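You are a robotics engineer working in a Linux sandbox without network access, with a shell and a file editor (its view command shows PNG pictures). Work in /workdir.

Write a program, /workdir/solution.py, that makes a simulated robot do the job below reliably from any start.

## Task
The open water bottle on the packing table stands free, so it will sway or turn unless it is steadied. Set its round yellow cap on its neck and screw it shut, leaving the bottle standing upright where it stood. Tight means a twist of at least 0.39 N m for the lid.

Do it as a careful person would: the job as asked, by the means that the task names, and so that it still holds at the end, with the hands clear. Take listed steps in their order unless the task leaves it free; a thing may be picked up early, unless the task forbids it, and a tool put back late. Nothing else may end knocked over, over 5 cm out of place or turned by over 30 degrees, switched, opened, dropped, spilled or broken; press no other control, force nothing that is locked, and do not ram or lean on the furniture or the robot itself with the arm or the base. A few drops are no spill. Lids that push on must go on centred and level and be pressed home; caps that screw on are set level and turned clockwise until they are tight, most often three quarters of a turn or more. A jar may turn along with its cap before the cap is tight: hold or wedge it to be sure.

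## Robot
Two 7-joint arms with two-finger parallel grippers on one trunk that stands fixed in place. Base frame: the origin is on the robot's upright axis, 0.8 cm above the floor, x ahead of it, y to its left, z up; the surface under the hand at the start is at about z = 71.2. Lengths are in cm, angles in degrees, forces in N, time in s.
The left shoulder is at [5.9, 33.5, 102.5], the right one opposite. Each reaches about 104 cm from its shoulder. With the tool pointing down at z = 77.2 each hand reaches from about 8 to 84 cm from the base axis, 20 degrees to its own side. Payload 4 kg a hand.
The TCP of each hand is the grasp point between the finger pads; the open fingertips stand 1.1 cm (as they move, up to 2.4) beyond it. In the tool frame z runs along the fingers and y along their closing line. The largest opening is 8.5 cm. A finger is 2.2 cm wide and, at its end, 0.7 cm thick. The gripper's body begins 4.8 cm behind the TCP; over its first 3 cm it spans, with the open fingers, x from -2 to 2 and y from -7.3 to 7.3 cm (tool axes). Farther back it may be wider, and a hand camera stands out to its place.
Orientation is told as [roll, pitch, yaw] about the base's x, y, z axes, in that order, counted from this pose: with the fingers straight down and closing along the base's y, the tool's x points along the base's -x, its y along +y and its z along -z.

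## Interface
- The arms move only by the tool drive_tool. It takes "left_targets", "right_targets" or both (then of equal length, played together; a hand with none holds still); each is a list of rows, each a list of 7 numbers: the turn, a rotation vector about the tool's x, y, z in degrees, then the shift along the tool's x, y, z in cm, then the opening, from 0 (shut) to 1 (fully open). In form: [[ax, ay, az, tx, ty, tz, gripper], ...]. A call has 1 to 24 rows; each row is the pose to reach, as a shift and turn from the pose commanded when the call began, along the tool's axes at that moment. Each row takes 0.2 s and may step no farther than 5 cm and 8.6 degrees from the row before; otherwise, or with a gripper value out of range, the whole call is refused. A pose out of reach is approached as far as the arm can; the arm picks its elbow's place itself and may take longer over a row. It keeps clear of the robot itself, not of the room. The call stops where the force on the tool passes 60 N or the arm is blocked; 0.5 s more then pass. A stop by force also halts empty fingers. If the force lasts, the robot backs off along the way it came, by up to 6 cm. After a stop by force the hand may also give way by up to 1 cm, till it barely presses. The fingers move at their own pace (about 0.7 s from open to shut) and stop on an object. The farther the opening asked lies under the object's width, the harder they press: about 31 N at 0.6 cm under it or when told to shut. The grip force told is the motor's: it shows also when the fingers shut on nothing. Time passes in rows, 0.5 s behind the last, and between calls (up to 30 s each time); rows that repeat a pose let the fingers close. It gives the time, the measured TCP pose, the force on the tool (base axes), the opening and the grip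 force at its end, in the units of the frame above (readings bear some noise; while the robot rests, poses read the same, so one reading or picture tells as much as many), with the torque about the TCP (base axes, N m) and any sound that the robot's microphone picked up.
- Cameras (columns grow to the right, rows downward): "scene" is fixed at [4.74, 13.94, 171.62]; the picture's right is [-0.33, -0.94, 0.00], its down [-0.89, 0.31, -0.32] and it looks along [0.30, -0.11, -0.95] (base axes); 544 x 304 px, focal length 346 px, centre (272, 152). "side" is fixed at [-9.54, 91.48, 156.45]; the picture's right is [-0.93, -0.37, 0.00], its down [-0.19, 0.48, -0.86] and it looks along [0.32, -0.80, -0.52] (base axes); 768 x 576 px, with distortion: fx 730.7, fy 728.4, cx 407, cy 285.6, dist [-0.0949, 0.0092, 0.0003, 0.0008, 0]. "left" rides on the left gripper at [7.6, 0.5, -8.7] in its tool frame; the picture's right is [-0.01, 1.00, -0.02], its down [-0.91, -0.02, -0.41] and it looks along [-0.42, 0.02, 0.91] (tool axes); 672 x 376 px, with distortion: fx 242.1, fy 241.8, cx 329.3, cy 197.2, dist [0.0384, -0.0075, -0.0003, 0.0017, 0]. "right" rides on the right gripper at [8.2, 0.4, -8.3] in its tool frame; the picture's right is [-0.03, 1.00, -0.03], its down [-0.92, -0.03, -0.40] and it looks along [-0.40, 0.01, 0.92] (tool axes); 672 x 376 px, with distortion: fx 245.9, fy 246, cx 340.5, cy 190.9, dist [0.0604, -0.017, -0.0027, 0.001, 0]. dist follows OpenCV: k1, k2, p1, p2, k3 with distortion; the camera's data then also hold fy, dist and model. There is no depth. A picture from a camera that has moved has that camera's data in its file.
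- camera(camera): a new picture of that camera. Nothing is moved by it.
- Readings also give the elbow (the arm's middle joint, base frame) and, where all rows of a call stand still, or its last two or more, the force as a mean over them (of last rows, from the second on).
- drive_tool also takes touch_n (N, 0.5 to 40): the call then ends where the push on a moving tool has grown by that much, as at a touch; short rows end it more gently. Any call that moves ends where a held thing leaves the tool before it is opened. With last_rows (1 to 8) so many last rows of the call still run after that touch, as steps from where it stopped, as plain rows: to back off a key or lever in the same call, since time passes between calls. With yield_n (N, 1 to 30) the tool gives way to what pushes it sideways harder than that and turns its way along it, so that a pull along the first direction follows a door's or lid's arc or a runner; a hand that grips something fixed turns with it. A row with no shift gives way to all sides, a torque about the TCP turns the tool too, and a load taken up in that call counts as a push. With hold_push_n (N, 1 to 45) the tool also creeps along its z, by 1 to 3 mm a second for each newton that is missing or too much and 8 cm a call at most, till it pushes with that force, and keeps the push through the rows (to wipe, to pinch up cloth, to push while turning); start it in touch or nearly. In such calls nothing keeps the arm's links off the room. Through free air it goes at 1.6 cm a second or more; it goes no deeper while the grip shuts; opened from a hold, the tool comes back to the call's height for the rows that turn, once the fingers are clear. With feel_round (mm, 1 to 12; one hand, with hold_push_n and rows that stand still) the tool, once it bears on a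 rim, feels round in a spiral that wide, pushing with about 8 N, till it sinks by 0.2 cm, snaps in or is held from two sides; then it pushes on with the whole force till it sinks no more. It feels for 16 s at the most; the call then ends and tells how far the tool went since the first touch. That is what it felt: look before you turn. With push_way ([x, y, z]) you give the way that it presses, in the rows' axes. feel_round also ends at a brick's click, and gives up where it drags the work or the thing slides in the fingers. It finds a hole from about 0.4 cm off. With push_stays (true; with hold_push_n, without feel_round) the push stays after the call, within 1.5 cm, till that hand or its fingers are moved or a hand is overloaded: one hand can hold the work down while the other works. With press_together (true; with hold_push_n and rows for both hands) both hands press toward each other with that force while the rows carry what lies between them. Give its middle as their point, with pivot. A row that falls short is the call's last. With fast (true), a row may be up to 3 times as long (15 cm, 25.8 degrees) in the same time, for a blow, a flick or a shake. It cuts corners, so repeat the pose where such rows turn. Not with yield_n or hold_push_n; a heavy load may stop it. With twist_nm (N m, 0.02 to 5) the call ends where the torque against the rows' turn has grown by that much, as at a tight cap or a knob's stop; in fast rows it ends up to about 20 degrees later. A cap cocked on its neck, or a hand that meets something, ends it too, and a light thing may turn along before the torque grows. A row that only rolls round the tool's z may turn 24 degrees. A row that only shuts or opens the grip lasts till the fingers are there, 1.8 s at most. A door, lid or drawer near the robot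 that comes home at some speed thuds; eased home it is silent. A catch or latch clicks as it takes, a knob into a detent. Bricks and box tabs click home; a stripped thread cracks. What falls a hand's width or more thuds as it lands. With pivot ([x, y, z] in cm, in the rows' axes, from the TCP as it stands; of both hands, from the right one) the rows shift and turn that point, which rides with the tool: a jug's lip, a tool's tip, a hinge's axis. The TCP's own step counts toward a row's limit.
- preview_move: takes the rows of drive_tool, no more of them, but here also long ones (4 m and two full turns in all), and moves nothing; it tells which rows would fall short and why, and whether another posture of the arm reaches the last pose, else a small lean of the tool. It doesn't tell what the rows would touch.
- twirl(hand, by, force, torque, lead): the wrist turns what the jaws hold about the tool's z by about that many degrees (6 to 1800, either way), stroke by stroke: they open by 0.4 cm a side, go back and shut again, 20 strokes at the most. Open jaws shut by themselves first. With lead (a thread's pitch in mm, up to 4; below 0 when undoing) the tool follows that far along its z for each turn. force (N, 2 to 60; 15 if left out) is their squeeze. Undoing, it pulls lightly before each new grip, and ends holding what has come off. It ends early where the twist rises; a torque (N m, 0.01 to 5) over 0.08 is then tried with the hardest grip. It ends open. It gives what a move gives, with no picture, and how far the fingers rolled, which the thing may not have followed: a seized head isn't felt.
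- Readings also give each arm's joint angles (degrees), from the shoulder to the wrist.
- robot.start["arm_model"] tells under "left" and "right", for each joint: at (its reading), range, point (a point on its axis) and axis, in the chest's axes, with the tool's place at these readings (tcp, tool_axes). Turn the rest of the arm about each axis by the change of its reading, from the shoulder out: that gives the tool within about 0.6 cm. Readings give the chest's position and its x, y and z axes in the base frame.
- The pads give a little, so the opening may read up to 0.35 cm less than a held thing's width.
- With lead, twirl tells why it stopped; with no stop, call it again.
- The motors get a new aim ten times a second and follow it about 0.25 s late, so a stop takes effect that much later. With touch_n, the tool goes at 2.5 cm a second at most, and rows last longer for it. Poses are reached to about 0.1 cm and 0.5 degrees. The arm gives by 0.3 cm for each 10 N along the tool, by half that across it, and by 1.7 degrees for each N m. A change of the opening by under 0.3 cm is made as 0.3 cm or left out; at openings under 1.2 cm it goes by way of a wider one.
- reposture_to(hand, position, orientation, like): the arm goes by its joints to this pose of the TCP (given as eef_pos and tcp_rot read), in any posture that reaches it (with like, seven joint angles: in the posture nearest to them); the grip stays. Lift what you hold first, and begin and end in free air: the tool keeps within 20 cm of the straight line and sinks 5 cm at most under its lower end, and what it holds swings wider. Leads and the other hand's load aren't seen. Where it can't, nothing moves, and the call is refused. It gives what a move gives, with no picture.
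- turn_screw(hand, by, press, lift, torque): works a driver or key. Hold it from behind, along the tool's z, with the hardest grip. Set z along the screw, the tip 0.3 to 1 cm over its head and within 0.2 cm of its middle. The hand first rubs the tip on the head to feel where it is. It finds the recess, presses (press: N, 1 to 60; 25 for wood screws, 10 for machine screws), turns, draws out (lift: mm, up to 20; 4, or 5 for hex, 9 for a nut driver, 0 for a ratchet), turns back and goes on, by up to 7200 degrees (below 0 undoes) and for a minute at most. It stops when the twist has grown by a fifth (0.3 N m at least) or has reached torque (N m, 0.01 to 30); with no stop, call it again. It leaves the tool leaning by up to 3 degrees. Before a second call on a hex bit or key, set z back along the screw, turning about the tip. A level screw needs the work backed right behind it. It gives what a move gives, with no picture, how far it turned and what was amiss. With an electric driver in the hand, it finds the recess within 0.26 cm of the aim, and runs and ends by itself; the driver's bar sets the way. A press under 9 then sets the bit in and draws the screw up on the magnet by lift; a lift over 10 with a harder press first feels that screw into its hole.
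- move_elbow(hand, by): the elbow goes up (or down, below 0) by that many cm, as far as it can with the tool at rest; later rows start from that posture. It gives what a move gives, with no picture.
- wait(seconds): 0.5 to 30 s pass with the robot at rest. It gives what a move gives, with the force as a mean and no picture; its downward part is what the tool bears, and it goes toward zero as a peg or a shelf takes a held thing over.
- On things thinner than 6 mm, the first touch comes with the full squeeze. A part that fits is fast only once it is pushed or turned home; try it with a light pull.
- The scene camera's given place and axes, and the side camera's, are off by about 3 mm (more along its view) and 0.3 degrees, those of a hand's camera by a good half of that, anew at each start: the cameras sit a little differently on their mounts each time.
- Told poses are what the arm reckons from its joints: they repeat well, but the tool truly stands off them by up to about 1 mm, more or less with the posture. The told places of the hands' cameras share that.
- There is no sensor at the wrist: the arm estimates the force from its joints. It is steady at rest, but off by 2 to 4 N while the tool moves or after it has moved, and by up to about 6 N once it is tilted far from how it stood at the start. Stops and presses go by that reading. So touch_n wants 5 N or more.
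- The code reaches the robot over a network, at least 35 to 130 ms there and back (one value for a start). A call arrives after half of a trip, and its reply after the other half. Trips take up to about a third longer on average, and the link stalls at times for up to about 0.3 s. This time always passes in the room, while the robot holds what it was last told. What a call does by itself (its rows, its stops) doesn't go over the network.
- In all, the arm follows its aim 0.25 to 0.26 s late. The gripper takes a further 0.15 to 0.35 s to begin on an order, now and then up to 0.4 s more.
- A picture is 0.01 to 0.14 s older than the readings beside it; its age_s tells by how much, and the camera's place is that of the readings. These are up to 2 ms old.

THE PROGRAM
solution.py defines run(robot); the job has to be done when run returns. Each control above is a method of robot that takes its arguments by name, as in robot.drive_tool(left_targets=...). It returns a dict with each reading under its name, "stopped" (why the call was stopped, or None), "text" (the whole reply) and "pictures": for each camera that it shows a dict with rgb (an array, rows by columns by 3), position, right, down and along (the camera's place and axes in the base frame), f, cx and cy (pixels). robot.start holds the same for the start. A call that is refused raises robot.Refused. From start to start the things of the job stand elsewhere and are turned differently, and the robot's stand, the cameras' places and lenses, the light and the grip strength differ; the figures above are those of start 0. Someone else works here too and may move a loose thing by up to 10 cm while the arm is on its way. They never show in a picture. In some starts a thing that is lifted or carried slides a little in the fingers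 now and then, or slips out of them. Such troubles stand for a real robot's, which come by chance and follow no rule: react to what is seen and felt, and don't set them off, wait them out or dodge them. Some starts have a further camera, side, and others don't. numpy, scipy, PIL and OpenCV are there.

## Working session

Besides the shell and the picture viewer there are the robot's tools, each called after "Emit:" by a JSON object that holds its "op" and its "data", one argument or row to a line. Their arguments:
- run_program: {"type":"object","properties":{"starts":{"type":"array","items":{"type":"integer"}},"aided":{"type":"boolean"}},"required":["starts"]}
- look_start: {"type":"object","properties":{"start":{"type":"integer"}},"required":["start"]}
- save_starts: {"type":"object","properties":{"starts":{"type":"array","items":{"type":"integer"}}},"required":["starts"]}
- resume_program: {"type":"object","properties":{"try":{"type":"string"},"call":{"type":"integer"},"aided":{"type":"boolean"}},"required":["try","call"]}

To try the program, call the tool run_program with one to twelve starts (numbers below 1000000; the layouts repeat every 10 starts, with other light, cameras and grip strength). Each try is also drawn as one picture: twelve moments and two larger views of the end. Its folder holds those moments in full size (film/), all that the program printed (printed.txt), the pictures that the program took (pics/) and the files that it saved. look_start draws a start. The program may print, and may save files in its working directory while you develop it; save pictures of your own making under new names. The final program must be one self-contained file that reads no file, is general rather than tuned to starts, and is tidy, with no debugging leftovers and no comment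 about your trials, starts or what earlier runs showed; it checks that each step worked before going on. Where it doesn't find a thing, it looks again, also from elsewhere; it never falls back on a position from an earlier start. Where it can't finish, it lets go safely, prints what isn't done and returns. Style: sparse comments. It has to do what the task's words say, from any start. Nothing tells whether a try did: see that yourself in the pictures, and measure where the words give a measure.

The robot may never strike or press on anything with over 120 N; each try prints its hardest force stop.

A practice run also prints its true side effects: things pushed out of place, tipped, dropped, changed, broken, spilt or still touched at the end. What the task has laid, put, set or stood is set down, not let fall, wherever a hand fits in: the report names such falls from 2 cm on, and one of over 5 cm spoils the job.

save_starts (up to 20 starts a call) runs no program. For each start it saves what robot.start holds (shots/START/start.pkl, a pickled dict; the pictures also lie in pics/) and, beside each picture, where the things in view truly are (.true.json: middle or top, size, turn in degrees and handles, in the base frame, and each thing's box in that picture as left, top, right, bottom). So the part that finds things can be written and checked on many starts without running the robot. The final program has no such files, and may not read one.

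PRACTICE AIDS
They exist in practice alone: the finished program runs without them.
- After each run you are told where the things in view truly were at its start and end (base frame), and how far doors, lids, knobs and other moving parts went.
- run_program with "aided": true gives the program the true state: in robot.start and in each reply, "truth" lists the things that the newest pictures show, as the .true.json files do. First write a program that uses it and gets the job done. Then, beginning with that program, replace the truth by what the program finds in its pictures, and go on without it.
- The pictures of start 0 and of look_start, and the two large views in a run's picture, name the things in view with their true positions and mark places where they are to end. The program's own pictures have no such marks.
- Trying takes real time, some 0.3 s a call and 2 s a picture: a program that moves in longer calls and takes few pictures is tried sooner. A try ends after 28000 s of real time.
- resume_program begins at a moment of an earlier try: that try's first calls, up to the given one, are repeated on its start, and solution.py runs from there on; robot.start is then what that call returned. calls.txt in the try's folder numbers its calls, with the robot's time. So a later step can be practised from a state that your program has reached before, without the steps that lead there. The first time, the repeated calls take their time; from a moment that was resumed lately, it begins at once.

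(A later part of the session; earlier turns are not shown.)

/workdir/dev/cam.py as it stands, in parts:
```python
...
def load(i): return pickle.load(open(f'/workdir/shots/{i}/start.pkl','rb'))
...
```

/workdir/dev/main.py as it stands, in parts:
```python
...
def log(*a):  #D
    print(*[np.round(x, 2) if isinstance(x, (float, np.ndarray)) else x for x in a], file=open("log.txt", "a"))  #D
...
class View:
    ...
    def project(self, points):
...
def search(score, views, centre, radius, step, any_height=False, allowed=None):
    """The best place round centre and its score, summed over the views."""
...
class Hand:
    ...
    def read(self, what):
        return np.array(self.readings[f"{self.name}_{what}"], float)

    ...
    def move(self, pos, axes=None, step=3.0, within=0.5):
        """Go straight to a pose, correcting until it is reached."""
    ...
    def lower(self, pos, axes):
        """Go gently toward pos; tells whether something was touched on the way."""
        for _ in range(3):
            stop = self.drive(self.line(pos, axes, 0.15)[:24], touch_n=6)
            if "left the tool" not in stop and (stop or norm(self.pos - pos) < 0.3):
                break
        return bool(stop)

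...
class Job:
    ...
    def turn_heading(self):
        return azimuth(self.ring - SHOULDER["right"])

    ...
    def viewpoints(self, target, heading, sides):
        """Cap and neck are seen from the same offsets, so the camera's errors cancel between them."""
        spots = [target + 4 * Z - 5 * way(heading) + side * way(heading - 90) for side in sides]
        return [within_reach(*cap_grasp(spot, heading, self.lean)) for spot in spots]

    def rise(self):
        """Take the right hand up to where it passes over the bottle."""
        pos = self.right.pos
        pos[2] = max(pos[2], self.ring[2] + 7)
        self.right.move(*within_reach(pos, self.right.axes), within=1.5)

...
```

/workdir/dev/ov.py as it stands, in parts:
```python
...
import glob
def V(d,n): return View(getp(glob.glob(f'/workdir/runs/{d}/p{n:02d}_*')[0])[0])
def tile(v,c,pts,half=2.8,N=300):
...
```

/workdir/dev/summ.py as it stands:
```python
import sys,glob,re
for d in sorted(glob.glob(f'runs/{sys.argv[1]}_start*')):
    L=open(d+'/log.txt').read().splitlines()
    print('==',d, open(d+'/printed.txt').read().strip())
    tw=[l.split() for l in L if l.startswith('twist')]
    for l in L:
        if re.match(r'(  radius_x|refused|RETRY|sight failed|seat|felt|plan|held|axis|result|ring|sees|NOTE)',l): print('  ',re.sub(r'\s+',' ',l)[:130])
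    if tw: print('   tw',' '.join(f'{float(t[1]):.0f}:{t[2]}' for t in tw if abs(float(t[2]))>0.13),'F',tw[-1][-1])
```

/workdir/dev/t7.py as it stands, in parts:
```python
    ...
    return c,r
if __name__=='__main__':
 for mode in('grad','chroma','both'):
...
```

Emit:
{"op": "run_program", "data": {
  "starts": [44,49,43,42,55,56,58,60,61,67]
}}

```text
start 44: the program ran to its end; ended at 136 s after 107 calls; force stops 0; side effects: none; picture: runs/037_start44/film.png
truly, at the start (base frame, cm): water bottle middle [50.1, 17.3, 82.4], turned 15.0 degrees; storage box rear latch middle [62.8, 10.7, 85.8], turned to 92.0 degrees (shut 0.0, open 120.0); lid middle [38.9, -13.3, 72.4], turned 33.0 degrees; cotton swab pack middle [64.3, -19.8, 78.1], turned 83.0 degrees; cotton swab pack middle [64.2, -13.0, 76.3], turned 89.0 degrees; cotton swab pack middle [64.6, -12.7, 74.5], turned 89.0 degrees; spare zip bag middle [57.7, 0.0, 71.9]; spare zip bag middle [57.8, 0.2, 72.1]; spare zip bag middle [58.1, 0.7, 72.1]; spare zip bag middle [58.2, 0.5, 72.0]; cotton swab pack middle [66.5, -19.6, 76.3], turned 84.0 degrees; spare zip bag middle [58.0, 0.9, 71.9]; spare zip bag middle [58.3, 0.4, 71.8]; cotton swab pack middle [65.1, -25.8, 76.3], turned 86.0 degrees; cotton swab pack middle [67.1, -19.2, 74.5], turned 86.0 degrees; cotton swab pack middle [66.4, -11.7, 72.7], turned 89.0 degrees
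truly, at the end (base frame, cm): water bottle middle [50.4, 17.4, 82.4], turned 13.0 degrees; lid middle [50.4, 17.4, 92.8], turned 107.0 degrees; sponge middle [57.4, 26.4, 73.4]; storage box rear latch middle [62.8, 10.7, 85.8], turned to 92.0 degrees (shut 0.0, open 120.0); cotton swab middle [67.1, 21.9, 73.8], turned 100.0 degrees; cotton swab middle [67.8, 21.2, 74.6], turned 102.0 degrees; cotton swab middle [68.1, 21.3, 73.6], turned 83.0 degrees; cotton swab middle [69.5, 20.8, 76.8], turned 111.0 degrees; cotton swab middle [69.2, 24.3, 73.1], turned 161.0 degrees; cotton swab middle [69.3, 21.4, 74.1], turned 104.0 degrees; cotton swab middle [69.2, 22.3, 72.7], turned 85.0 degrees; cotton swab middle [69.3, 21.6, 73.5], turned -104.0 degrees; cotton swab middle [69.7, 19.7, 75.9], turned -79.0 degrees; cotton swab middle [69.8, 19.0, 75.0], turned 112.0 degrees; cotton swab middle [70.5, 19.2, 76.5], turned 86.0 degrees; cotton swab middle [70.8, 23.0, 74.3], turned -162.0 degrees
truly, parts that move: storage box rear latch turns from 0 (shut) to 120 (open) degrees: 92 at the start, 92 to 92 on the way, 92 at the end

start 49: the program ran to its end; ended at 138 s after 106 calls; force stops 0; side effects: none; picture: runs/037_start49/film.png
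truly, at the start (base frame, cm): water bottle middle [68.2, 7.2, 83.0], turned 65.0 degrees
truly, at the end (base frame, cm): water bottle middle [68.3, 7.2, 83.0], turned 67.0 degrees; lid middle [68.3, 7.2, 93.4], turned 143.0 degrees; sponge middle [86.9, 30.3, 74.0]; storage box rear latch middle [97.3, 13.2, 86.3], turned to 92.0 degrees (shut 0.0, open 120.0); spare zip bag middle [94.6, 2.6, 72.7]; spare zip bag middle [94.4, 2.7, 72.5]; spare zip bag middle [94.3, 1.7, 72.5]; spare zip bag middle [94.4, 2.0, 72.6]; spare zip bag middle [94.8, 2.4, 72.6]; spare zip bag middle [94.9, 2.3, 72.4]; cotton swab middle [99.5, 25.0, 74.4], turned 111.0 degrees; cotton swab middle [100.3, 24.4, 75.2], turned 113.0 degrees; cotton swab middle [100.7, 24.6, 74.1], turned 93.0 degrees; cotton swab middle [102.1, 24.4, 77.3], turned 121.0 degrees; cotton swab middle [101.8, 25.0, 74.7], turned 114.0 degrees; cotton swab middle [102.5, 23.3, 76.5], turned -69.0 degrees
truly, parts that move: storage box rear latch turns from 0 (shut) to 120 (open) degrees: 92 at the start, 92 to 92 on the way, 92 at the end

start 43: the program ran to its end; ended at 128 s after 106 calls; force stops 0; side effects: none; picture: runs/037_start43/film.png
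truly, at the start (base frame, cm): water bottle middle [53.8, 15.4, 81.9], turned -174.0 degrees; lid middle [66.2, -15.8, 71.9], turned 114.0 degrees
truly, at the end (base frame, cm): water bottle middle [53.8, 15.4, 81.9], turned -174.0 degrees; lid middle [53.8, 15.4, 92.3], turned -152.0 degrees; sponge middle [69.1, 29.5, 72.9]; storage box rear latch middle [79.3, 16.3, 85.3], turned to 92.0 degrees (shut 0.0, open 120.0); cotton swab middle [81.5, 28.1, 73.4], turned 111.0 degrees; cotton swab middle [82.3, 27.5, 74.1], turned 113.0 degrees; cotton swab middle [82.7, 27.6, 73.1], turned 93.0 degrees; spare zip bag middle [76.5, 5.6, 71.7]; spare zip bag middle [76.4, 5.7, 71.4]; spare zip bag middle [76.3, 4.8, 71.4]; spare zip bag middle [76.4, 5.0, 71.6]; spare zip bag middle [76.7, 5.5, 71.5]; cotton swab middle [84.1, 27.5, 76.3], turned 121.0 degrees; cotton swab middle [83.2, 30.8, 72.6], turned 172.0 degrees; spare zip bag middle [76.9, 5.4, 71.3]; cotton swab middle [83.8, 28.0, 73.6], turned 114.0 degrees
truly, parts that move: storage box rear latch turns from 0 (shut) to 120 (open) degrees: 92 at the start, 92 to 92 on the way, 92 at the end

start 42: the program ran to its end; ended at 133 s after 109 calls; force stops 0; side effects: none; picture: runs/037_start42/film.png
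truly, at the start (base frame, cm): water bottle middle [38.2, 30.0, 83.4], turned -159.0 degrees; storage box rear latch middle [61.4, 12.2, 86.7], turned to 92.0 degrees (shut 0.0, open 120.0); sponge middle [52.3, 31.5, 74.4]; lid middle [40.9, -9.2, 73.4], turned 51.0 degrees; card packing tray middle [64.7, 45.1, 75.7], turned 87.0 degrees; spare zip bag middle [56.5, 1.4, 72.9]; spare zip bag middle [56.6, 1.6, 73.0]; spare zip bag middle [56.9, 2.2, 73.1]
truly, at the end (base frame, cm): water bottle middle [38.5, 30.1, 83.4], turned -158.0 degrees; lid middle [38.5, 30.1, 93.7], turned 139.0 degrees; sponge middle [52.3, 31.5, 74.4]; storage box rear latch middle [61.4, 12.2, 86.7], turned to 92.0 degrees (shut 0.0, open 120.0); card packing tray middle [64.7, 45.1, 75.7], turned 87.0 degrees; cotton swab middle [65.6, 23.4, 74.8], turned 101.0 degrees; cotton swab middle [66.3, 22.7, 75.5], turned 103.0 degrees; cotton swab middle [68.0, 22.4, 77.7], turned 112.0 degrees; cotton swab middle [66.6, 22.8, 74.5], turned 83.0 degrees; cotton swab middle [68.2, 21.2, 76.9], turned -78.0 degrees; cotton swab middle [69.0, 20.8, 77.4], turned 87.0 degrees; cotton swab middle [67.8, 23.0, 75.1], turned 105.0 degrees; cotton swab middle [67.6, 25.9, 74.0], turned 162.0 degrees; cotton swab middle [68.9, 20.2, 76.9], turned 110.0 degrees; cotton swab middle [68.3, 20.6, 76.0], turned 113.0 degrees; cotton swab middle [67.8, 23.2, 74.4], turned -103.0 degrees
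truly, parts that move: storage box rear latch turns from 0 (shut) to 120 (open) degrees: 92 at the start, 92 to 92 on the way, 92 at the end

start 55: the program ran to its end; ended at 150 s after 119 calls; force stops 0; side effects: none; picture: runs/037_start55/film.png
truly, at the start (base frame, cm): water bottle middle [84.5, 14.2, 81.8], turned -31.0 degrees
truly, at the end (base frame, cm): water bottle middle [84.4, 14.3, 81.8], turned -42.0 degrees; lid middle [84.4, 14.3, 92.1], turned -142.0 degrees; sponge middle [95.1, 19.0, 72.7]; storage box rear latch middle [104.0, 2.9, 85.1], turned to 92.0 degrees (shut 0.0, open 120.0); card packing tray middle [106.9, 35.9, 74.1], turned 87.0 degrees; cotton swab middle [108.0, 14.2, 73.2], turned 102.0 degrees; cotton swab middle [108.7, 13.5, 73.9], turned 104.0 degrees; cotton swab middle [109.1, 13.6, 72.9], turned 84.0 degrees; cotton swab middle [110.1, 16.6, 72.4], turned 163.0 degrees; cotton swab middle [110.5, 13.2, 76.1], turned 112.0 degrees; cotton swab middle [110.1, 14.6, 72.0], turned 87.0 degrees; cotton swab middle [110.3, 13.8, 73.4], turned 105.0 degrees; cotton swab middle [110.3, 13.9, 72.8], turned -103.0 degrees; cotton swab middle [110.7, 12.0, 75.2], turned -78.0 degrees; cotton swab middle [111.7, 15.4, 73.6], turned -161.0 degrees; cotton swab middle [112.2, 16.3, 74.4], turned -133.0 degrees
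truly, parts that move: storage box rear latch turns from 0 (shut) to 120 (open) degrees: 92 at the start, 92 to 92 on the way, 92 at the end

start 56: the program ran to its end; ended at 134 s after 107 calls; force stops 0; side effects: none; picture: runs/037_start56/film.png
truly, at the start (base frame, cm): water bottle middle [37.2, -4.0, 82.8], turned -140.0 degrees; storage box rear latch middle [60.0, 9.3, 86.1], turned to 92.0 degrees (shut 0.0, open 120.0); sponge middle [51.4, 23.4, 73.7]; cotton swab pack middle [61.8, -21.2, 78.4], turned 84.0 degrees; lid middle [46.6, -11.1, 72.8], turned 137.0 degrees; cotton swab middle [66.7, 19.5, 77.1], turned 111.0 degrees; cotton swab middle [66.8, 18.3, 76.2], turned -79.0 degrees; cotton swab middle [67.6, 17.8, 76.8], turned 86.0 degrees; cotton swab middle [68.0, 14.2, 76.9], turned 151.0 degrees; cotton swab middle [64.9, 19.8, 74.9], turned 103.0 degrees; cotton swab middle [67.5, 17.2, 76.2], turned 110.0 degrees; cotton swab middle [64.2, 20.5, 74.2], turned 101.0 degrees; cotton swab middle [66.9, 17.6, 75.3], turned 112.0 degrees; spare zip bag middle [55.3, -0.7, 72.5]; cotton swab middle [69.0, 18.4, 76.7], turned 143.0 degrees; spare zip bag middle [55.3, -0.6, 72.2]
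truly, at the end (base frame, cm): water bottle middle [37.5, -4.2, 82.8], turned -138.0 degrees; lid middle [37.5, -4.2, 93.1], turned -114.0 degrees; storage box rear latch middle [60.0, 9.3, 86.1], turned to 92.0 degrees (shut 0.0, open 120.0); spare zip bag middle [55.3, -0.7, 72.5]; spare zip bag middle [55.0, -1.5, 72.2]; spare zip bag middle [55.3, -0.6, 72.2]; spare zip bag middle [55.1, -1.3, 72.4]; sponge middle [51.4, 23.4, 73.7]; spare zip bag middle [55.5, -0.9, 72.3]; spare zip bag middle [55.6, -1.0, 72.1]; cotton swab middle [64.2, 20.5, 74.2], turned 101.0 degrees; cotton swab middle [64.9, 19.8, 74.9], turned 103.0 degrees; cotton swab pack middle [63.3, -14.4, 76.6], turned 84.0 degrees; cotton swab pack middle [63.7, -14.2, 74.8], turned 84.0 degrees; cotton swab pack middle [61.8, -21.2, 78.4], turned 84.0 degrees; cotton swab pack middle [65.6, -13.3, 73.0], turned 84.0 degrees
truly, parts that move: storage box rear latch turns from 0 (shut) to 120 (open) degrees: 92 at the start, 92 to 92 on the way, 92 at the end

start 58: the program ran to its end; ended at 136 s after 105 calls; force stops 0; side effects: none; picture: runs/037_start58/film.png
truly, at the start (base frame, cm): water bottle middle [47.7, 5.2, 83.1], turned -152.0 degrees; storage box rear latch middle [62.6, 22.6, 86.4], turned to 92.0 degrees (shut 0.0, open 120.0); spare zip bag middle [59.2, 12.1, 72.8]; sponge middle [51.6, 43.1, 74.1]; spare zip bag middle [59.0, 11.5, 72.7]; spare zip bag middle [59.1, 12.2, 72.5]; spare zip bag middle [58.9, 11.3, 72.6]; spare zip bag middle [59.4, 11.9, 72.7]; spare zip bag middle [59.5, 11.8, 72.5]; cotton swab middle [68.0, 33.5, 77.4], turned 118.0 degrees; lid middle [54.2, -3.2, 73.1], turned 84.0 degrees; cotton swab pack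 middle [68.0, -7.6, 78.8], turned 90.0 degrees; cotton swab middle [70.0, 28.4, 77.3], turned 158.0 degrees; cotton swab middle [68.3, 32.3, 76.6], turned -72.0 degrees; cotton swab middle [66.2, 33.6, 75.3], turned 110.0 degrees; cotton swab middle [69.2, 31.9, 77.2], turned 93.0 degrees
truly, at the end (base frame, cm): water bottle middle [47.9, 5.2, 83.1], turned -151.0 degrees; lid middle [47.9, 5.2, 93.5], turned -154.0 degrees; spare zip bag middle [59.2, 12.1, 72.8]; spare zip bag middle [58.9, 11.3, 72.6]; spare zip bag middle [59.1, 12.2, 72.5]; storage box rear latch middle [62.6, 22.6, 86.4], turned to 92.0 degrees (shut 0.0, open 120.0); spare zip bag middle [59.0, 11.5, 72.7]; spare zip bag middle [59.4, 11.9, 72.7]; spare zip bag middle [59.5, 11.8, 72.5]; sponge middle [51.6, 43.1, 74.1]; cotton swab middle [71.5, 12.8, 72.7], turned 120.0 degrees; cotton swab pack middle [68.7, -0.6, 77.0], turned 91.0 degrees; cotton swab pack middle [69.0, -0.3, 75.2], turned 91.0 degrees; cotton swab pack middle [68.0, -7.6, 78.8], turned 90.0 degrees; cotton swab pack middle [70.8, 0.8, 73.4], turned 91.0 degrees; cotton swab pack middle [70.1, -7.1, 77.0], turned 92.0 degrees
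truly, parts that move: storage box rear latch turns from 0 (shut) to 120 (open) degrees: 92 at the start, 92 to 92 on the way, 92 at the end

start 60: the program ran to its end; ended at 134 s after 106 calls; force stops 0; side effects: none; picture: runs/037_start60/film.png
truly, at the start (base frame, cm): water bottle middle [26.2, 12.2, 82.9], turned 163.0 degrees; storage box rear latch middle [55.5, 18.6, 86.2], turned to 92.0 degrees (shut 0.0, open 120.0); sponge middle [46.3, 34.1, 73.9]
truly, at the end (base frame, cm): water bottle middle [26.1, 12.2, 82.9], turned 163.0 degrees; lid middle [26.1, 12.2, 93.3], turned -123.0 degrees; sponge middle [46.3, 34.1, 73.9]; storage box rear latch middle [55.5, 18.6, 86.2], turned to 92.0 degrees (shut 0.0, open 120.0); spare zip bag middle [52.0, 8.1, 72.6]; spare zip bag middle [51.9, 8.2, 72.4]; spare zip bag middle [51.7, 7.3, 72.4]; spare zip bag middle [51.8, 7.5, 72.5]; spare zip bag middle [52.2, 7.9, 72.5]; spare zip bag middle [52.3, 7.8, 72.3]; cotton swab middle [63.9, 19.6, 74.0], turned 98.0 degrees; card packing tray middle [55.3, 51.7, 75.3], turned 93.0 degrees
truly, parts that move: storage box rear latch turns from 0 (shut) to 120 (open) degrees: 92 at the start, 92 to 92 on the way, 92 at the end
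Not confirmed: the bottle isn't seen standing capped in its place.

start 61: the program ran to its end; ended at 94 s after 81 calls; force stops 0; side effects: none; picture: runs/037_start61/film.png
truly, at the start (base frame, cm): water bottle middle [34.2, 18.3, 83.5], turned -6.0 degrees; storage box rear latch middle [64.7, 5.3, 86.9], turned to 92.0 degrees (shut 0.0, open 120.0); sponge middle [58.1, 18.4, 74.5]
truly, at the end (base frame, cm): water bottle middle [34.3, 18.3, 83.5], turned -5.0 degrees; sponge middle [58.1, 18.4, 74.5]; lid middle [60.1, 34.7, 74.5], turned 45.0 degrees; card packing tray middle [68.6, 37.0, 75.9], turned 109.0 degrees; cotton swab middle [69.0, 16.5, 75.0], turned 101.0 degrees; storage box rear latch middle [64.7, 5.3, 86.9], turned to 92.0 degrees (shut 0.0, open 120.0); cotton swab middle [69.7, 15.8, 75.7], turned 103.0 degrees; cotton swab middle [70.0, 15.9, 74.7], turned 83.0 degrees; cotton swab middle [71.1, 18.9, 74.2], turned 162.0 degrees; cotton swab middle [71.4, 15.5, 77.9], turned 111.0 degrees; cotton swab middle [71.1, 16.9, 73.8], turned 85.0 degrees; cotton swab middle [71.2, 16.1, 75.2], turned 104.0 degrees; cotton swab middle [71.2, 16.2, 74.6], turned -104.0 degrees; cotton swab middle [71.6, 14.3, 77.0], turned -79.0 degrees
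truly, parts that move: storage box rear latch turns from 0 (shut) to 120 (open) degrees: 92 at the start, 92 to 92 on the way, 92 at the end
Not done: the cap isn't screwed tight, because the cap wasn't found.

start 67: the program ran to its end; ended at 157 s after 119 calls; force stops 0; side effects: none; picture: runs/037_start67/film.png
truly, at the start (base frame, cm): water bottle middle [72.1, 8.0, 82.4], turned -121.0 degrees
truly, at the end (base frame, cm): water bottle middle [72.2, 7.9, 82.4], turned -139.0 degrees; lid middle [72.2, 7.9, 92.7], turned 164.0 degrees; sponge middle [81.5, 31.1, 73.3]; storage box rear latch middle [91.9, 16.4, 85.7], turned to 92.0 degrees (shut 0.0, open 120.0); spare zip bag middle [88.8, 5.8, 72.1]; spare zip bag middle [88.7, 5.9, 71.8]; spare zip bag middle [88.5, 5.0, 71.8]; spare zip bag middle [88.6, 5.2, 72.0]; spare zip bag middle [89.0, 5.6, 71.9]; spare zip bag middle [89.1, 5.5, 71.7]; cotton swab middle [94.5, 28.1, 73.8], turned 109.0 degrees; cotton swab middle [95.3, 27.5, 74.5], turned 111.0 degrees; cotton swab middle [95.7, 27.6, 73.5], turned 91.0 degrees; cotton swab middle [97.1, 27.4, 76.7], turned 119.0 degrees; cotton swab middle [97.4, 26.3, 75.8], turned -71.0 degrees; cotton swab middle [97.6, 25.6, 74.9], turned 121.0 degrees
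truly, parts that move: storage box rear latch turns from 0 (shut) to 120 (open) degrees: 92 at the start, 92 to 92 on the way, 92 at the end
```

```bash
cd /workdir; python dev/summ.py $(ls runs | tail -1 | cut -c1-3)
```

```text
== runs/037_start42 
   plan [ 3.27 30.23 34.47 10. ] 34.47
   NOTE sides (5, -5) 2
   sees_higher 0.09 left 0.08
   NOTE in_hand [-0.15 -0.14 2.01] [-0.16 -0.15 1.92]
   ring [38.55 30.22 92.8 ] 0.04 [0.7 0.7] [0.07 0.2 0.09]
   held [-0. -0.01 0. ]
   seat [-0.02 0.02 -0.02] True
   axis [38.61 30.12 94.01] first-seat [-0.08 0. 0. ] bias [-0.09 -0.16 0. ] swing 35
   NOTE tight 268.0 0.65
   result [0.3 0.04 0.07] 0.87175214 0.8893309
   tw 250:0.29 253:0.35 256:0.41 259:0.47 262:0.53 265:0.65 268:0.71 F 16.7
== runs/037_start43 
   plan [ 3.45 23.91 16.43 4. ] 16.43
   NOTE sides (5, -5) 2
   sees_higher -0.41 left 0.07
   NOTE in_hand [-0.12 -0.08 1.92] [-0.2 -0.08 2.32]
   ring [54.08 15.49 90.9 ] 0.04 [0.58 0.58] [ 0.48 -0.25 -0.42]
   held [-0.05 0.02 0. ]
   seat [0.04 0.09 0.02] True
   axis [53.98 15.43 92.63] first-seat [0.22 0.06 0. ] bias [ 0.34 -0.06 0. ] swing 35
   NOTE tight 265.0 0.59
   result [0.04 0.02 0.07] 0.97295094 0.927443
   tw 250:0.24 253:0.29 256:0.41 259:0.41 262:0.59 265:0.59 F 16.4
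== runs/037_start44 
   plan [ 3.51 20.49 31.52 2. ] 31.52
   NOTE sides (5, -5) 2
   sees_higher 0.02 left 0.18
   NOTE in_hand [-0.09 -0.16 1.92] [-0.1 -0.15 1.9 ]
   ring [50.24 17.4 91.63] 0.04 [0.74 0.76] [-0.08 -0.01 -0.08]
   held [ 0.01 -0.01 0. ]
   seat [ 0.01 0.04 -0.05] True
   axis [50.38 17.26 93.02] first-seat [ 0.04 -0.01 0. ] bias [-0.06 -0.15 0. ] swing 35
   NOTE tight 271.0 0.65
   result [0.32 0. 0.18] 0.8812641 0.9610043
   tw 250:0.18 253:0.29 256:0.41 259:0.41 262:0.53 265:0.53 268:0.65 271:0.71 F 14.4
== runs/037_start49 
   plan [ 2.79 12.95 17.5 26. ] 17.5
   NOTE sides (5, -5) 2
   sees_higher -0.26 left 0.28
   NOTE in_hand [-0.67 -0.29 2.15] [-0.78 -0.27 2.38]
   ring [68.31 7.47 92.39] 0.02 [0.52 0.58] [0.14 0.16 0.11]
   held [ 0.01 -0.06 0. ]
   seat [ 0.03 -0.05 -0.07] True
   axis [68.28 7.2 93.59] first-seat [ 0.05 -0.05 0. ] bias [ 0.08 -0.22 0. ] swing 35
   NOTE tight 265.0 0.59
   result [ 0.15 -0.03 0.25] 0.89356875 0.9940235
   tw 250:0.29 253:0.35 256:0.41 259:0.53 262:0.59 265:0.71 F 15.4
== runs/037_start55 
   plan [ 1.97 18.77 13.86 50. ] 13.86
   NOTE sides (5, -5) 2
   sees_higher -0.31 left -0.11
   NOTE in_hand [-0.71 -0.25 2.01] [-0.88 -0.22 2.29]
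   ring [84.59 14.48 91.23] 0.02 [0.44 0.4 ] [0.16 0.21 0.03]
   held [0.15 0.04 0. ]
   seat [-0.07 -0.02 -0.01] True
   axis [84.6 14.24 92.51] first-seat [-0.05 -0.03 0. ] bias [-0.04 -0.23 0. ] swing 25
   NOTE tight 277.0 0.59
   result [ 0.01 0.08 -0.07] 0.9855319 0.83827025
   tw 250:0.24 253:0.24 256:0.24 259:0.24 262:0.24 265:0.24 268:0.53 271:0.53 274:0.59 277:0.59 F 14.8
== runs/037_start56 
   plan [ 3.42 2.51 -0.73 0. ] 29.27
   NOTE sides (11, 3) 1.4
   sees_higher -0.58 left 0.2
   NOTE in_hand [ 0.02 -0.21 1.91] [-0.12 -0.02 2.49]
   ring [37.63 -4.32 92.04] 0.01 [0.87 0.62] [ 0.09 -0.4 -0.11]
   held [-0.02 -0.01 0. ]
   seat [0.02 0.05 0.68] True
   felt [-0.05 0.36 0.03] stopped in row 2 (right hand): it sank and bears again, or is held from two sides; the commanded pose is no
   axis [37.61 -4.15 93.46] first-seat [0.14 0.19 0. ] bias [0.15 0. 0. ] swing 35
   NOTE tight 265.0 0.59
   result [ 0.26 -0.19 0.25] 0.91124135 0.95357496
   tw 250:0.29 253:0.41 256:0.41 259:0.47 262:0.59 265:0.59 F 12.8
== runs/037_start58 
   plan [ 3.32 2.91 -17.9 0. ] 32.1
   NOTE sides (11, 3) 0.48
   sees_higher -0.34 left -0.01
   NOTE in_hand [ 0.01 -0.2 1.81] [-0.03 -0.15 2.15]
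   ring [47.93 5.37 92.29] 0.0 [0.84 0.61] [-0.01 -0.13 -0.13]
   held [-0.05 -0.02 0. ]
   seat [0.01 0.06 0.04] True
   axis [47.72 5.26 93.73] first-seat [ 0.17 -0.02 0. ] bias [ 0.38 -0.03 0. ] swing 35
   NOTE tight 265.0 0.59
   result [ 0.18 -0.03 0. ] 0.9704325 0.9901019
   tw 250:0.24 253:0.35 256:0.41 259:0.53 262:0.59 265:0.65 F 17.0
== runs/037_start60 Not confirmed: the bottle isn't seen standing capped in its place.
   plan [ 3.57 19.4 30.07 0. ] 30.07
   NOTE sides (5, -5) 2
   sees_higher 0.18 left 0.15
   NOTE in_hand [ 0.01 -0.11 1.84] [-0. -0.13 1.66]
   ring [25.99 12.21 92.42] 0.02 [0.64 0.65] [-0.14 0.16 0.15]
   held [-0.06 0.02 0. ]
   seat [0.03 0.04 0.02] True
   axis [26.13 12.22 93.58] first-seat [-0.1 -0.02 0. ] bias [-0.22 -0.11 0. ] swing 35
   NOTE tight 268.0 0.65
   result [-0.08 0.18 0.86] 0.8431396 0.0
   tw 250:0.24 253:0.35 256:0.35 259:0.47 262:0.53 265:0.65 268:0.71 F 16.2
== runs/037_start61 Not done: the cap isn't screwed tight, because the cap wasn't found.
   plan [ 3.57 29.17 20.09 0. ] 20.09
   NOTE sides (5, -5) 2
   sees_higher -0.29 left 0.29
   NOTE in_hand [-0.05 -0.12 1.85] [-0.07 -0.13 2.14]
   ring [34.42 18.37 92.57] 0.0 [0.78 0.62] [ 0.1 -0.1 -0.3]
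   held [-0.82 -0.43 0. ]
   seat [-0. 0.04 0.05] True
   RETRY the cap isn't where it was
== runs/037_start67 
   plan [ 2.85 9.98 17.39 24. ] 17.39
   NOTE sides (5, -5) 2
   sees_higher -0.09 left 0.03
   NOTE in_hand [-0.5 -0.06 2.16] [-0.49 -0.06 2.26]
   ring [72.24 7.97 91.82] 0.04 [0.38 0.5 ] [ 0.07 -0.17 0.12]
   held [-0.04 0.02 0. ]
   seat [-0.07 -0.03 -0.01] True
   axis [72.08 8.05 93.01] first-seat [-0.02 -0.03 0. ] bias [0.15 0.1 0. ] swing 35
   NOTE tight 283.0 0.41
   result [ 0.15 -0.07 0. ] 0.989885 0.8640632
   tw 250:0.18 253:0.29 256:0.35 259:0.41 262:0.41 265:0.47 268:0.35 271:0.29 274:0.24 277:0.18 280:0.35 283:0.35 F 13.7
```

```bash
cd /workdir; grep -A60 '^sees' runs/037_start61/log.txt | cut -c1-190; cat dev/sheet.py; ls runs/037_start61
```

```text
sees_higher -0.29 left 0.29
    50.2 r [ 44.84 -19.39  75.31] e 0.07 o 5.53 0.0 [21, 40, 3, 114, -5, 26, 6] 
pic 16 right sight_cap []
  radius 1.53
sight [ 44.78 -19.36  73.23] 0.79569525 0.03
    52.3 r [ 44.85 -19.38  75.37] e 0.06 o 3.08 29.9 [21, 40, 3, 114, -5, 26, 6] 
pic 17 right sight_cap []
  radius 1.53
sight [ 44.74 -19.27  73.23] 0.711498 0.09
NOTE in_hand [-0.05 -0.12  1.85] [-0.07 -0.13  2.14]
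    53.7 r [ 44.77 -19.38  77.35] e 0.05 o 3.08 29.6 [22, 38, 4, 113, -4, 29, 5] 
    56.1 r [ 44.76 -19.38  99.94] e 0.07 o 3.08 29.8 [23, 16, 5, 96, -1, 68, 3] 
    59.1 r [32.15 11.85 98.64] e 0.15 o 3.08 29.8 [58, 32, -3, 75, 2, 74, -35] 
pic 18 right locate_neck []
    60.7 r [27.64 20.69 98.73] e 0.05 o 3.08 29.9 [66, 40, -4, 60, 2, 80, -43] 
pic 19 right locate_neck []
ring [34.42 18.37 92.57] 0.0 [0.78 0.62] [ 0.1 -0.1 -0.3]
pic 20 right sight_cap []
  radius 1.77
sight [26.7  20.35 96.59] 0.98007584 0.93
held [-0.82 -0.43  0.  ]
    62.3 r [34.96 18.54 97.6 ] e 0.11 o 3.08 30.1 [59, 42, -3, 58, 2, 80, -35] 
    63.1 r [35.15 18.6  96.76] e 0.09 o 3.08 29.8 [59, 43, -3, 58, 2, 80, -36] 
    64.0 r [35.12 18.55 96.89] e 0.14 o 3.08 29.4 [59, 42, -3, 59, 2, 79, -35] 
    64.8 r [35.02 18.6  96.62] e 0.15 o 3.08 30.1 [59, 43, -3, 58, 2, 80, -35] 
    65.7 r [35.09 18.56 96.84] e 0.08 o 3.08 29.4 [59, 43, -3, 58, 2, 80, -36] 
    66.5 r [35.02 18.59 96.69] e 0.09 o 3.08 29.5 [59, 42, -3, 59, 2, 79, -35] 
    69.6 r [35.06 18.61 95.64] e 0.95 o 3.08 30.2 [59, 43, -3, 60, 3, 78, -36] stopped in row 12 (right hand): the force on the tool changed by as mu
seat [-0.    0.04  0.05] True
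    70.8 r [35.07 18.6  95.64] e 0.01 o 4.8 0.0 [59, 43, -3, 60, 3, 78, -36] 
pic 21 right sight_cap []
  radius 1.31
sight [35.87 19.27 94.18] 0.52414334 1.71
RETRY the cap isn't where it was
    72.2 r [35.07 18.6  95.64] e 0.0 o 5.47 0.1 [59, 43, -3, 60, 3, 78, -36] 
    73.5 r [35.03 18.57 97.69] e 0.07 o 5.47 0.0 [59, 42, -3, 57, 2, 81, -36] 
    74.3 r [35.04 18.57 99.76] e 0.11 o 5.47 0.1 [59, 42, -3, 54, 2, 84, -35] 
pic 22 left look_all []
pic 23 right look_all []
pic 24 scene look_all []
find_cap [35.   24.8  73.52] 0.44766688
    77.7 r [ 29.22  -6.61 108.87] e 0.13 o 5.47 0.0 [55, -10, -3, 113, 12, 55, -31] 
pic 25 left look_all []
pic 26 right look_all []
pic 27 scene look_all []
find_cap [ 99.4  -46.6   73.52] 0.31853557
    80.1 r [ 29.39  10.61 108.88] e 0.16 o 5.47 0.1 [56, 8, -2, 95, -6, 53, 16] 
pic 28 left look_all []
pic 29 right look_all []
pic 30 scene look_all []
find_cap [38.2  29.6  73.52] 0.36888063
    83.5 r [ 44.34 -11.57 108.83] e 0.06 o 5.47 0.1 [39, 0, 12, 104, -2, 51, 5] 
pic 31 left look_all []
pic 32 right look_all []
pic 33 scene look_all []
find_cap [ 99.8  -46.4   73.52] 0.3085537
    87.3 r [ 19.33  13.51 108.85] e 0.05 o 5.47 0.0 [62, 9, -3, 94, -16, 57, 43] 
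pic 34 left look_all []
pic 35 right look_all []
pic 36 scene look_all []
find_cap [61.   35.   73.52] 0.50545627
import sys, glob, pickle, cv2, numpy as np
d, out, cols = sys.argv[1], sys.argv[2], int(sys.argv[3])
ims=[]
for n in sys.argv[4:]:
    f=glob.glob(f'{d}/p{int(n):02d}_*.pkl')[0]
    r=pickle.load(open(f,'rb')); p=list(r['pictures'].values())[0]
    im=cv2.resize(p['rgb'][:,:,::-1],(672,376)).copy(); cv2.putText(im,f.split('/')[-1][:-4],(5,15),0,0.5,(0,0,255),1); ims.append(im)
while len(ims)%cols: ims.append(np.zeros_like(ims[0]))
cv2.imwrite(out,np.vstack([np.hstack(ims[i:i+cols]) for i in range(0,len(ims),cols)]))
calls.txt
film
film.png
log.txt
p01_left_hold_bottle.pkl
p02_left_look_all.pkl
p03_right_look_all.pkl
p04_scene_look_all.pkl
p05_left_find_bottle.pkl
p06_left_approach_bottle.pkl
p07_left_approach_bottle.pkl
p08_left_approach_bottle.pkl
p09_left_look_all.pkl
p10_right_look_all.pkl
p11_scene_look_all.pkl
p12_right_sight_cap.pkl
p13_right_sight_cap.pkl
p14_right_sight_cap.pkl
p15_right_sight_cap.pkl
p16_right_sight_cap.pkl
p17_right_sight_cap.pkl
p18_right_locate_neck.pkl
p19_right_locate_neck.pkl
p20_right_sight_cap.pkl
p21_right_sight_cap.pkl
p22_left_look_all.pkl
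p23_right_look_all.pkl
p24_scene_look_all.pkl
p25_left_look_all.pkl
p26_right_look_all.pkl
p27_scene_look_all.pkl
p28_left_look_all.pkl
p29_right_look_all.pkl
p30_scene_look_all.pkl
p31_left_look_all.pkl
p32_right_look_all.pkl
p33_scene_look_all.pkl
p34_left_look_all.pkl
p35_right_look_all.pkl
p36_scene_look_all.pkl
pics
printed.txt
solution.py
```

View /workdir/runs/037_start61/film.png

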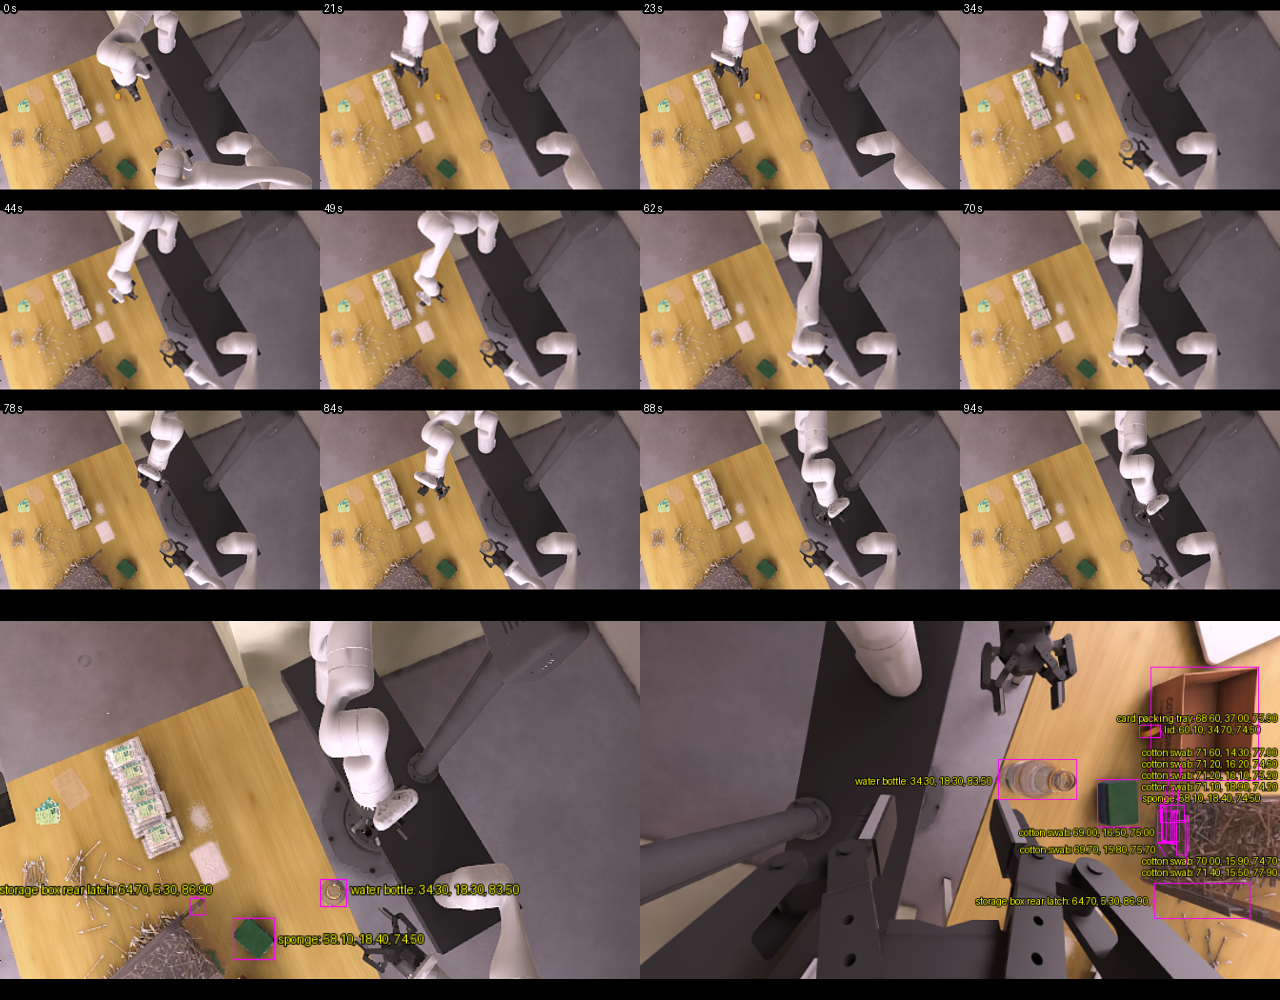

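```bash
cd /workdir; python dev/sheet.py runs/037_start61 dev/s.png 2 17 18 20 21 22 9
```

```text
(no output)
```

View /workdir/dev/s.png

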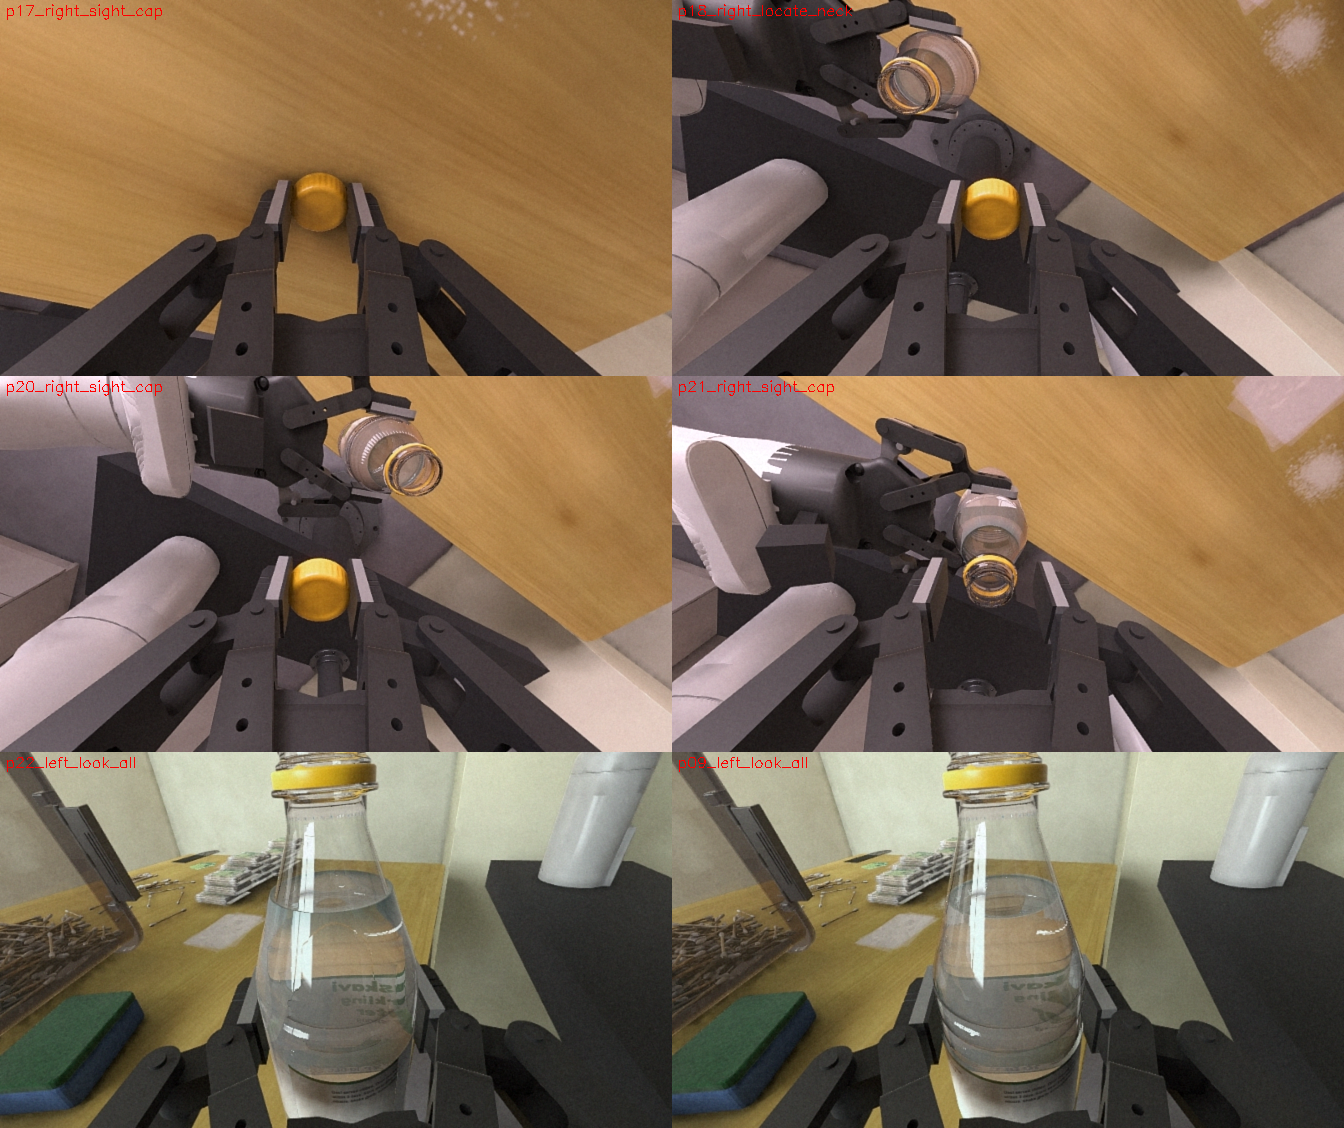

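```bash
cd /workdir; sed -n 36,60p runs/037_start61/calls.txt; cat > dev/e8.py <<'E'

def run(robot):
    import pickle
    job = Job(robot); r, l = job.right, job.left; r.asked = 0; l.asked = 5.3
    job.ring = np.array([34.32, 18.47, 92.87]); job.lean = 0; job.sides = (5, -5)
    def show(tag):
        rep = robot.camera(camera='right'); t = rep['truth']; t = {o['name']: o for o in (t['things'] if isinstance(t, dict) else t)}
        job.n = getattr(job, 'n', 0) + 1; pickle.dump(rep, open(f'p{job.n:02d}_right_{tag}.pkl', 'wb'))
        c = t.get('lid')
        print(tag, job.readings['time'], c and (np.round((c['centre'] - r.pos) @ r.axes, 2), c['tilt'], c['yaw'], c['foot_top_z']), r.read('opening'), r.read('finger_force'))
    show('start'); p0, a0 = r.pos, r.axes
    r.move(r.pos + 2 * Z, step=1); show('up2')
    job.rise(); show('risen')
    h = job.turn_heading() - 35
    for pose in job.viewpoints(job.ring, h, job.sides):
        r.move(*pose); show('view')
    r.move((34.96, 18.54, 97.6)); show('above')
    r.move((35.06, 18.6, 96.8)); show('above')
    r.lower(np.array((35.06, 18.6, 94.7)), r.axes); show('touch'); print(r.pos)
    r.move((35.06, 18.6, 99)); show('above')
    r.move(p0 + 25 * Z, a0); show('back')
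    r.move(p0 + 2 * Z, a0); show('down')
    r.lower(p0 - Z, a0); show('table'); print(r.pos - p0)
E
cat dev/main.py dev/e8.py > solution.py
```

```text
36 50.2 s drive_tool
37 50.4 s camera
38 52.3 s drive_tool
39 52.5 s camera
40 53.7 s drive_tool
41 56.1 s drive_tool
42 59.1 s drive_tool
43 59.3 s camera
44 60.7 s drive_tool
45 60.8 s camera
46 61.1 s camera
47 62.3 s drive_tool
48 63.1 s drive_tool
49 64.0 s drive_tool
50 64.8 s drive_tool
51 65.7 s drive_tool
52 66.5 s drive_tool
53 69.6 s drive_tool
54 70.8 s drive_tool
55 71.0 s camera
56 72.2 s drive_tool
57 73.5 s drive_tool
58 74.3 s drive_tool
59 74.5 s camera
60 74.6 s camera
```

Emit:
{"op": "resume_program", "data": {
  "try": "037_start61",
  "call": 38,
  "aided": true
}}

```text
start 61: the program ran to its end; ended at 78 s after 23 calls; force stops 0; side effects: water bottle is still touched; water bottle/cap is still touched; picture: runs/038_start61/film.png
truly, at the start (base frame, cm): water bottle middle [34.2, 18.3, 83.5], turned -6.0 degrees; storage box rear latch middle [64.7, 5.3, 86.9], turned to 92.0 degrees (shut 0.0, open 120.0); sponge middle [58.1, 18.4, 74.5]
truly, at the end (base frame, cm): water bottle middle [34.3, 18.3, 83.6], turned -5.0 degrees; lid middle [44.7, -19.4, 74.5], turned 46.0 degrees; spare zip bag middle [59.7, -5.4, 73.0]; spare zip bag middle [59.8, -5.2, 73.2]; spare zip bag middle [60.3, -5.0, 72.9]; spare zip bag middle [60.0, -4.7, 73.3]; spare zip bag middle [60.2, -4.9, 73.1]; spare zip bag middle [59.9, -4.6, 73.0]; cotton swab pack middle [67.0, -17.8, 77.4], turned 85.0 degrees; cotton swab pack middle [67.4, -17.5, 75.6], turned 85.0 degrees; cotton swab pack middle [66.4, -25.2, 79.2], turned 83.0 degrees; cotton swab pack middle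 [68.5, -25.0, 77.4], turned 85.0 degrees; cotton swab pack middle [69.2, -16.6, 73.8], turned 85.0 degrees; cotton swab pack middle [69.2, -24.6, 75.6], turned 86.0 degrees; cotton swab pack middle [67.1, -31.2, 77.4], turned 86.0 degrees; sponge middle [58.1, 18.4, 74.5]
truly, parts that move: storage box rear latch turns from 0 (shut) to 120 (open) degrees: 92 at the start, 92 to 92 on the way, 92 at the end
start 52.3 (array([-0.16, -0.01,  1.78]), 0, 47.0, [72.9, 74.2]) 3.08 29.5
up2 53.5 (array([-0.14, -0.03,  1.87]), 0, 47.0, [74.9, 76.2]) 3.08 26.3
risen 56.0 (array([-0.11, -0.01,  1.6 ]), 0, 46.0, [97.7, 99.0]) 3.08 29.6
view 59.2 (array([-0.16, -0.03,  1.18]), 1, 52.0, [96.7, 98.1]) 3.08 29.8
view 60.8 (array([-0.18,  0.01,  0.77]), 1, 53.0, [97.3, 98.7]) 3.08 29.8
above 62.2 (array([-0.18, -0.02,  0.75]), 1, 53.0, [96.1, 97.5]) 3.08 29.5
above 63.1 (array([-0.18,  0.02,  0.73]), 1, 53.0, [95.4, 96.8]) 3.08 29.8
touch 66.5 (array([-0.2 , -0.01,  0.72]), 1, 53.0, [94.2, 95.5]) 3.08 29.7
[35.08 18.68 95.62]
above 67.7 (array([-0.14, -0.01,  0.72]), 1, 53.0, [97.5, 98.9]) 3.08 30.2
back 71.3 (array([-0.15, -0.06,  0.77]), 1, 46.0, [98.9, 100.3]) 3.08 30.4
down 73.7 (array([-0.14, -0.02,  0.74]), 1, 46.0, [75.9, 77.3]) 3.08 30.0
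table 77.8 (array([-0.2 ,  0.01,  0.79]), 1, 46.0, [73.8, 75.2]) 3.08 30.0
[ 0.03  0.03 -0.09]
```

```bash
cd /workdir; cat dev/ov.py; cat > dev/t10.py <<'E'
import sys,glob,pickle,re; sys.path.insert(0,'dev')
import main; from main import *
main.log=lambda *a:None
def V(d,n): return View(list(pickle.load(open(glob.glob(f'{d}/p{n:02d}_*')[0],'rb'))['pictures'].values())[0])
def vec(l): return np.array(re.search(r'\[(.*?)\]',l).group(1).split(),float)
def cases():
    for d in sorted(glob.glob('runs/032_*')+glob.glob('runs/037_*')):
        L=open(d+'/log.txt').read().splitlines()
        i=[k for k,l in enumerate(L) if l.startswith('sees')][0]
        ps=[int(l.split()[1]) for l in L[i:] if l.startswith('pic')]; ss=[vec(l) for l in L[i:] if l.startswith('sight')]
        yield d,V(d,ps[1]),ss[1],[V(d,ps[2]),V(d,ps[3])]
    d='runs/038_start61'; yield d,V(d,1),np.array([44.74,-19.27,73.23]),[V(d,n) for n in (2,3,4,5,6,8,10,12)]
if __name__=='__main__':
    tiles=[]
    for d,v0,c0,vs in cases():
        row=[]
        u,w=v0.project(c0); u,w=int(u),int(w)
        for v in [v0,vs[1]]+vs[3:6]:
            row.append(cv2.resize(v.picture['rgb'][w-42:w+48,u-45:u+45,::-1],None,fx=2,fy=2,interpolation=cv2.INTER_CUBIC))
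        cv2.putText(row[0],d[5:],(2,12),0,.4,(255,255,255)); tiles+=row
    while len(tiles)%8: tiles.append(tiles[0]*0)
    cv2.imwrite('dev/s.png',np.vstack([np.hstack(tiles[i:i+8]) for i in range(0,len(tiles),8)]))
E
python dev/t10.py
```

```text
import sys; sys.path.insert(0,'/workdir/dev')
from zoom import getp,crop
from main import *
import glob
def V(d,n): return View(getp(glob.glob(f'/workdir/runs/{d}/p{n:02d}_*')[0])[0])
def tile(v,c,pts,half=2.8,N=300):
    a,y,M=crop(v.picture,np.array(c,float),half,N)
    for q in np.array(v.project(pts)).T@M[:,:2].T+M[:,2]: cv2.circle(a,tuple(np.round(q).astype(int)),1,(255,0,0),-1)
    return a
def circ(c,r,zs): return np.vstack([np.array(c)+way(np.arange(0,360,12.))*r+z*Z for z in zs])
```

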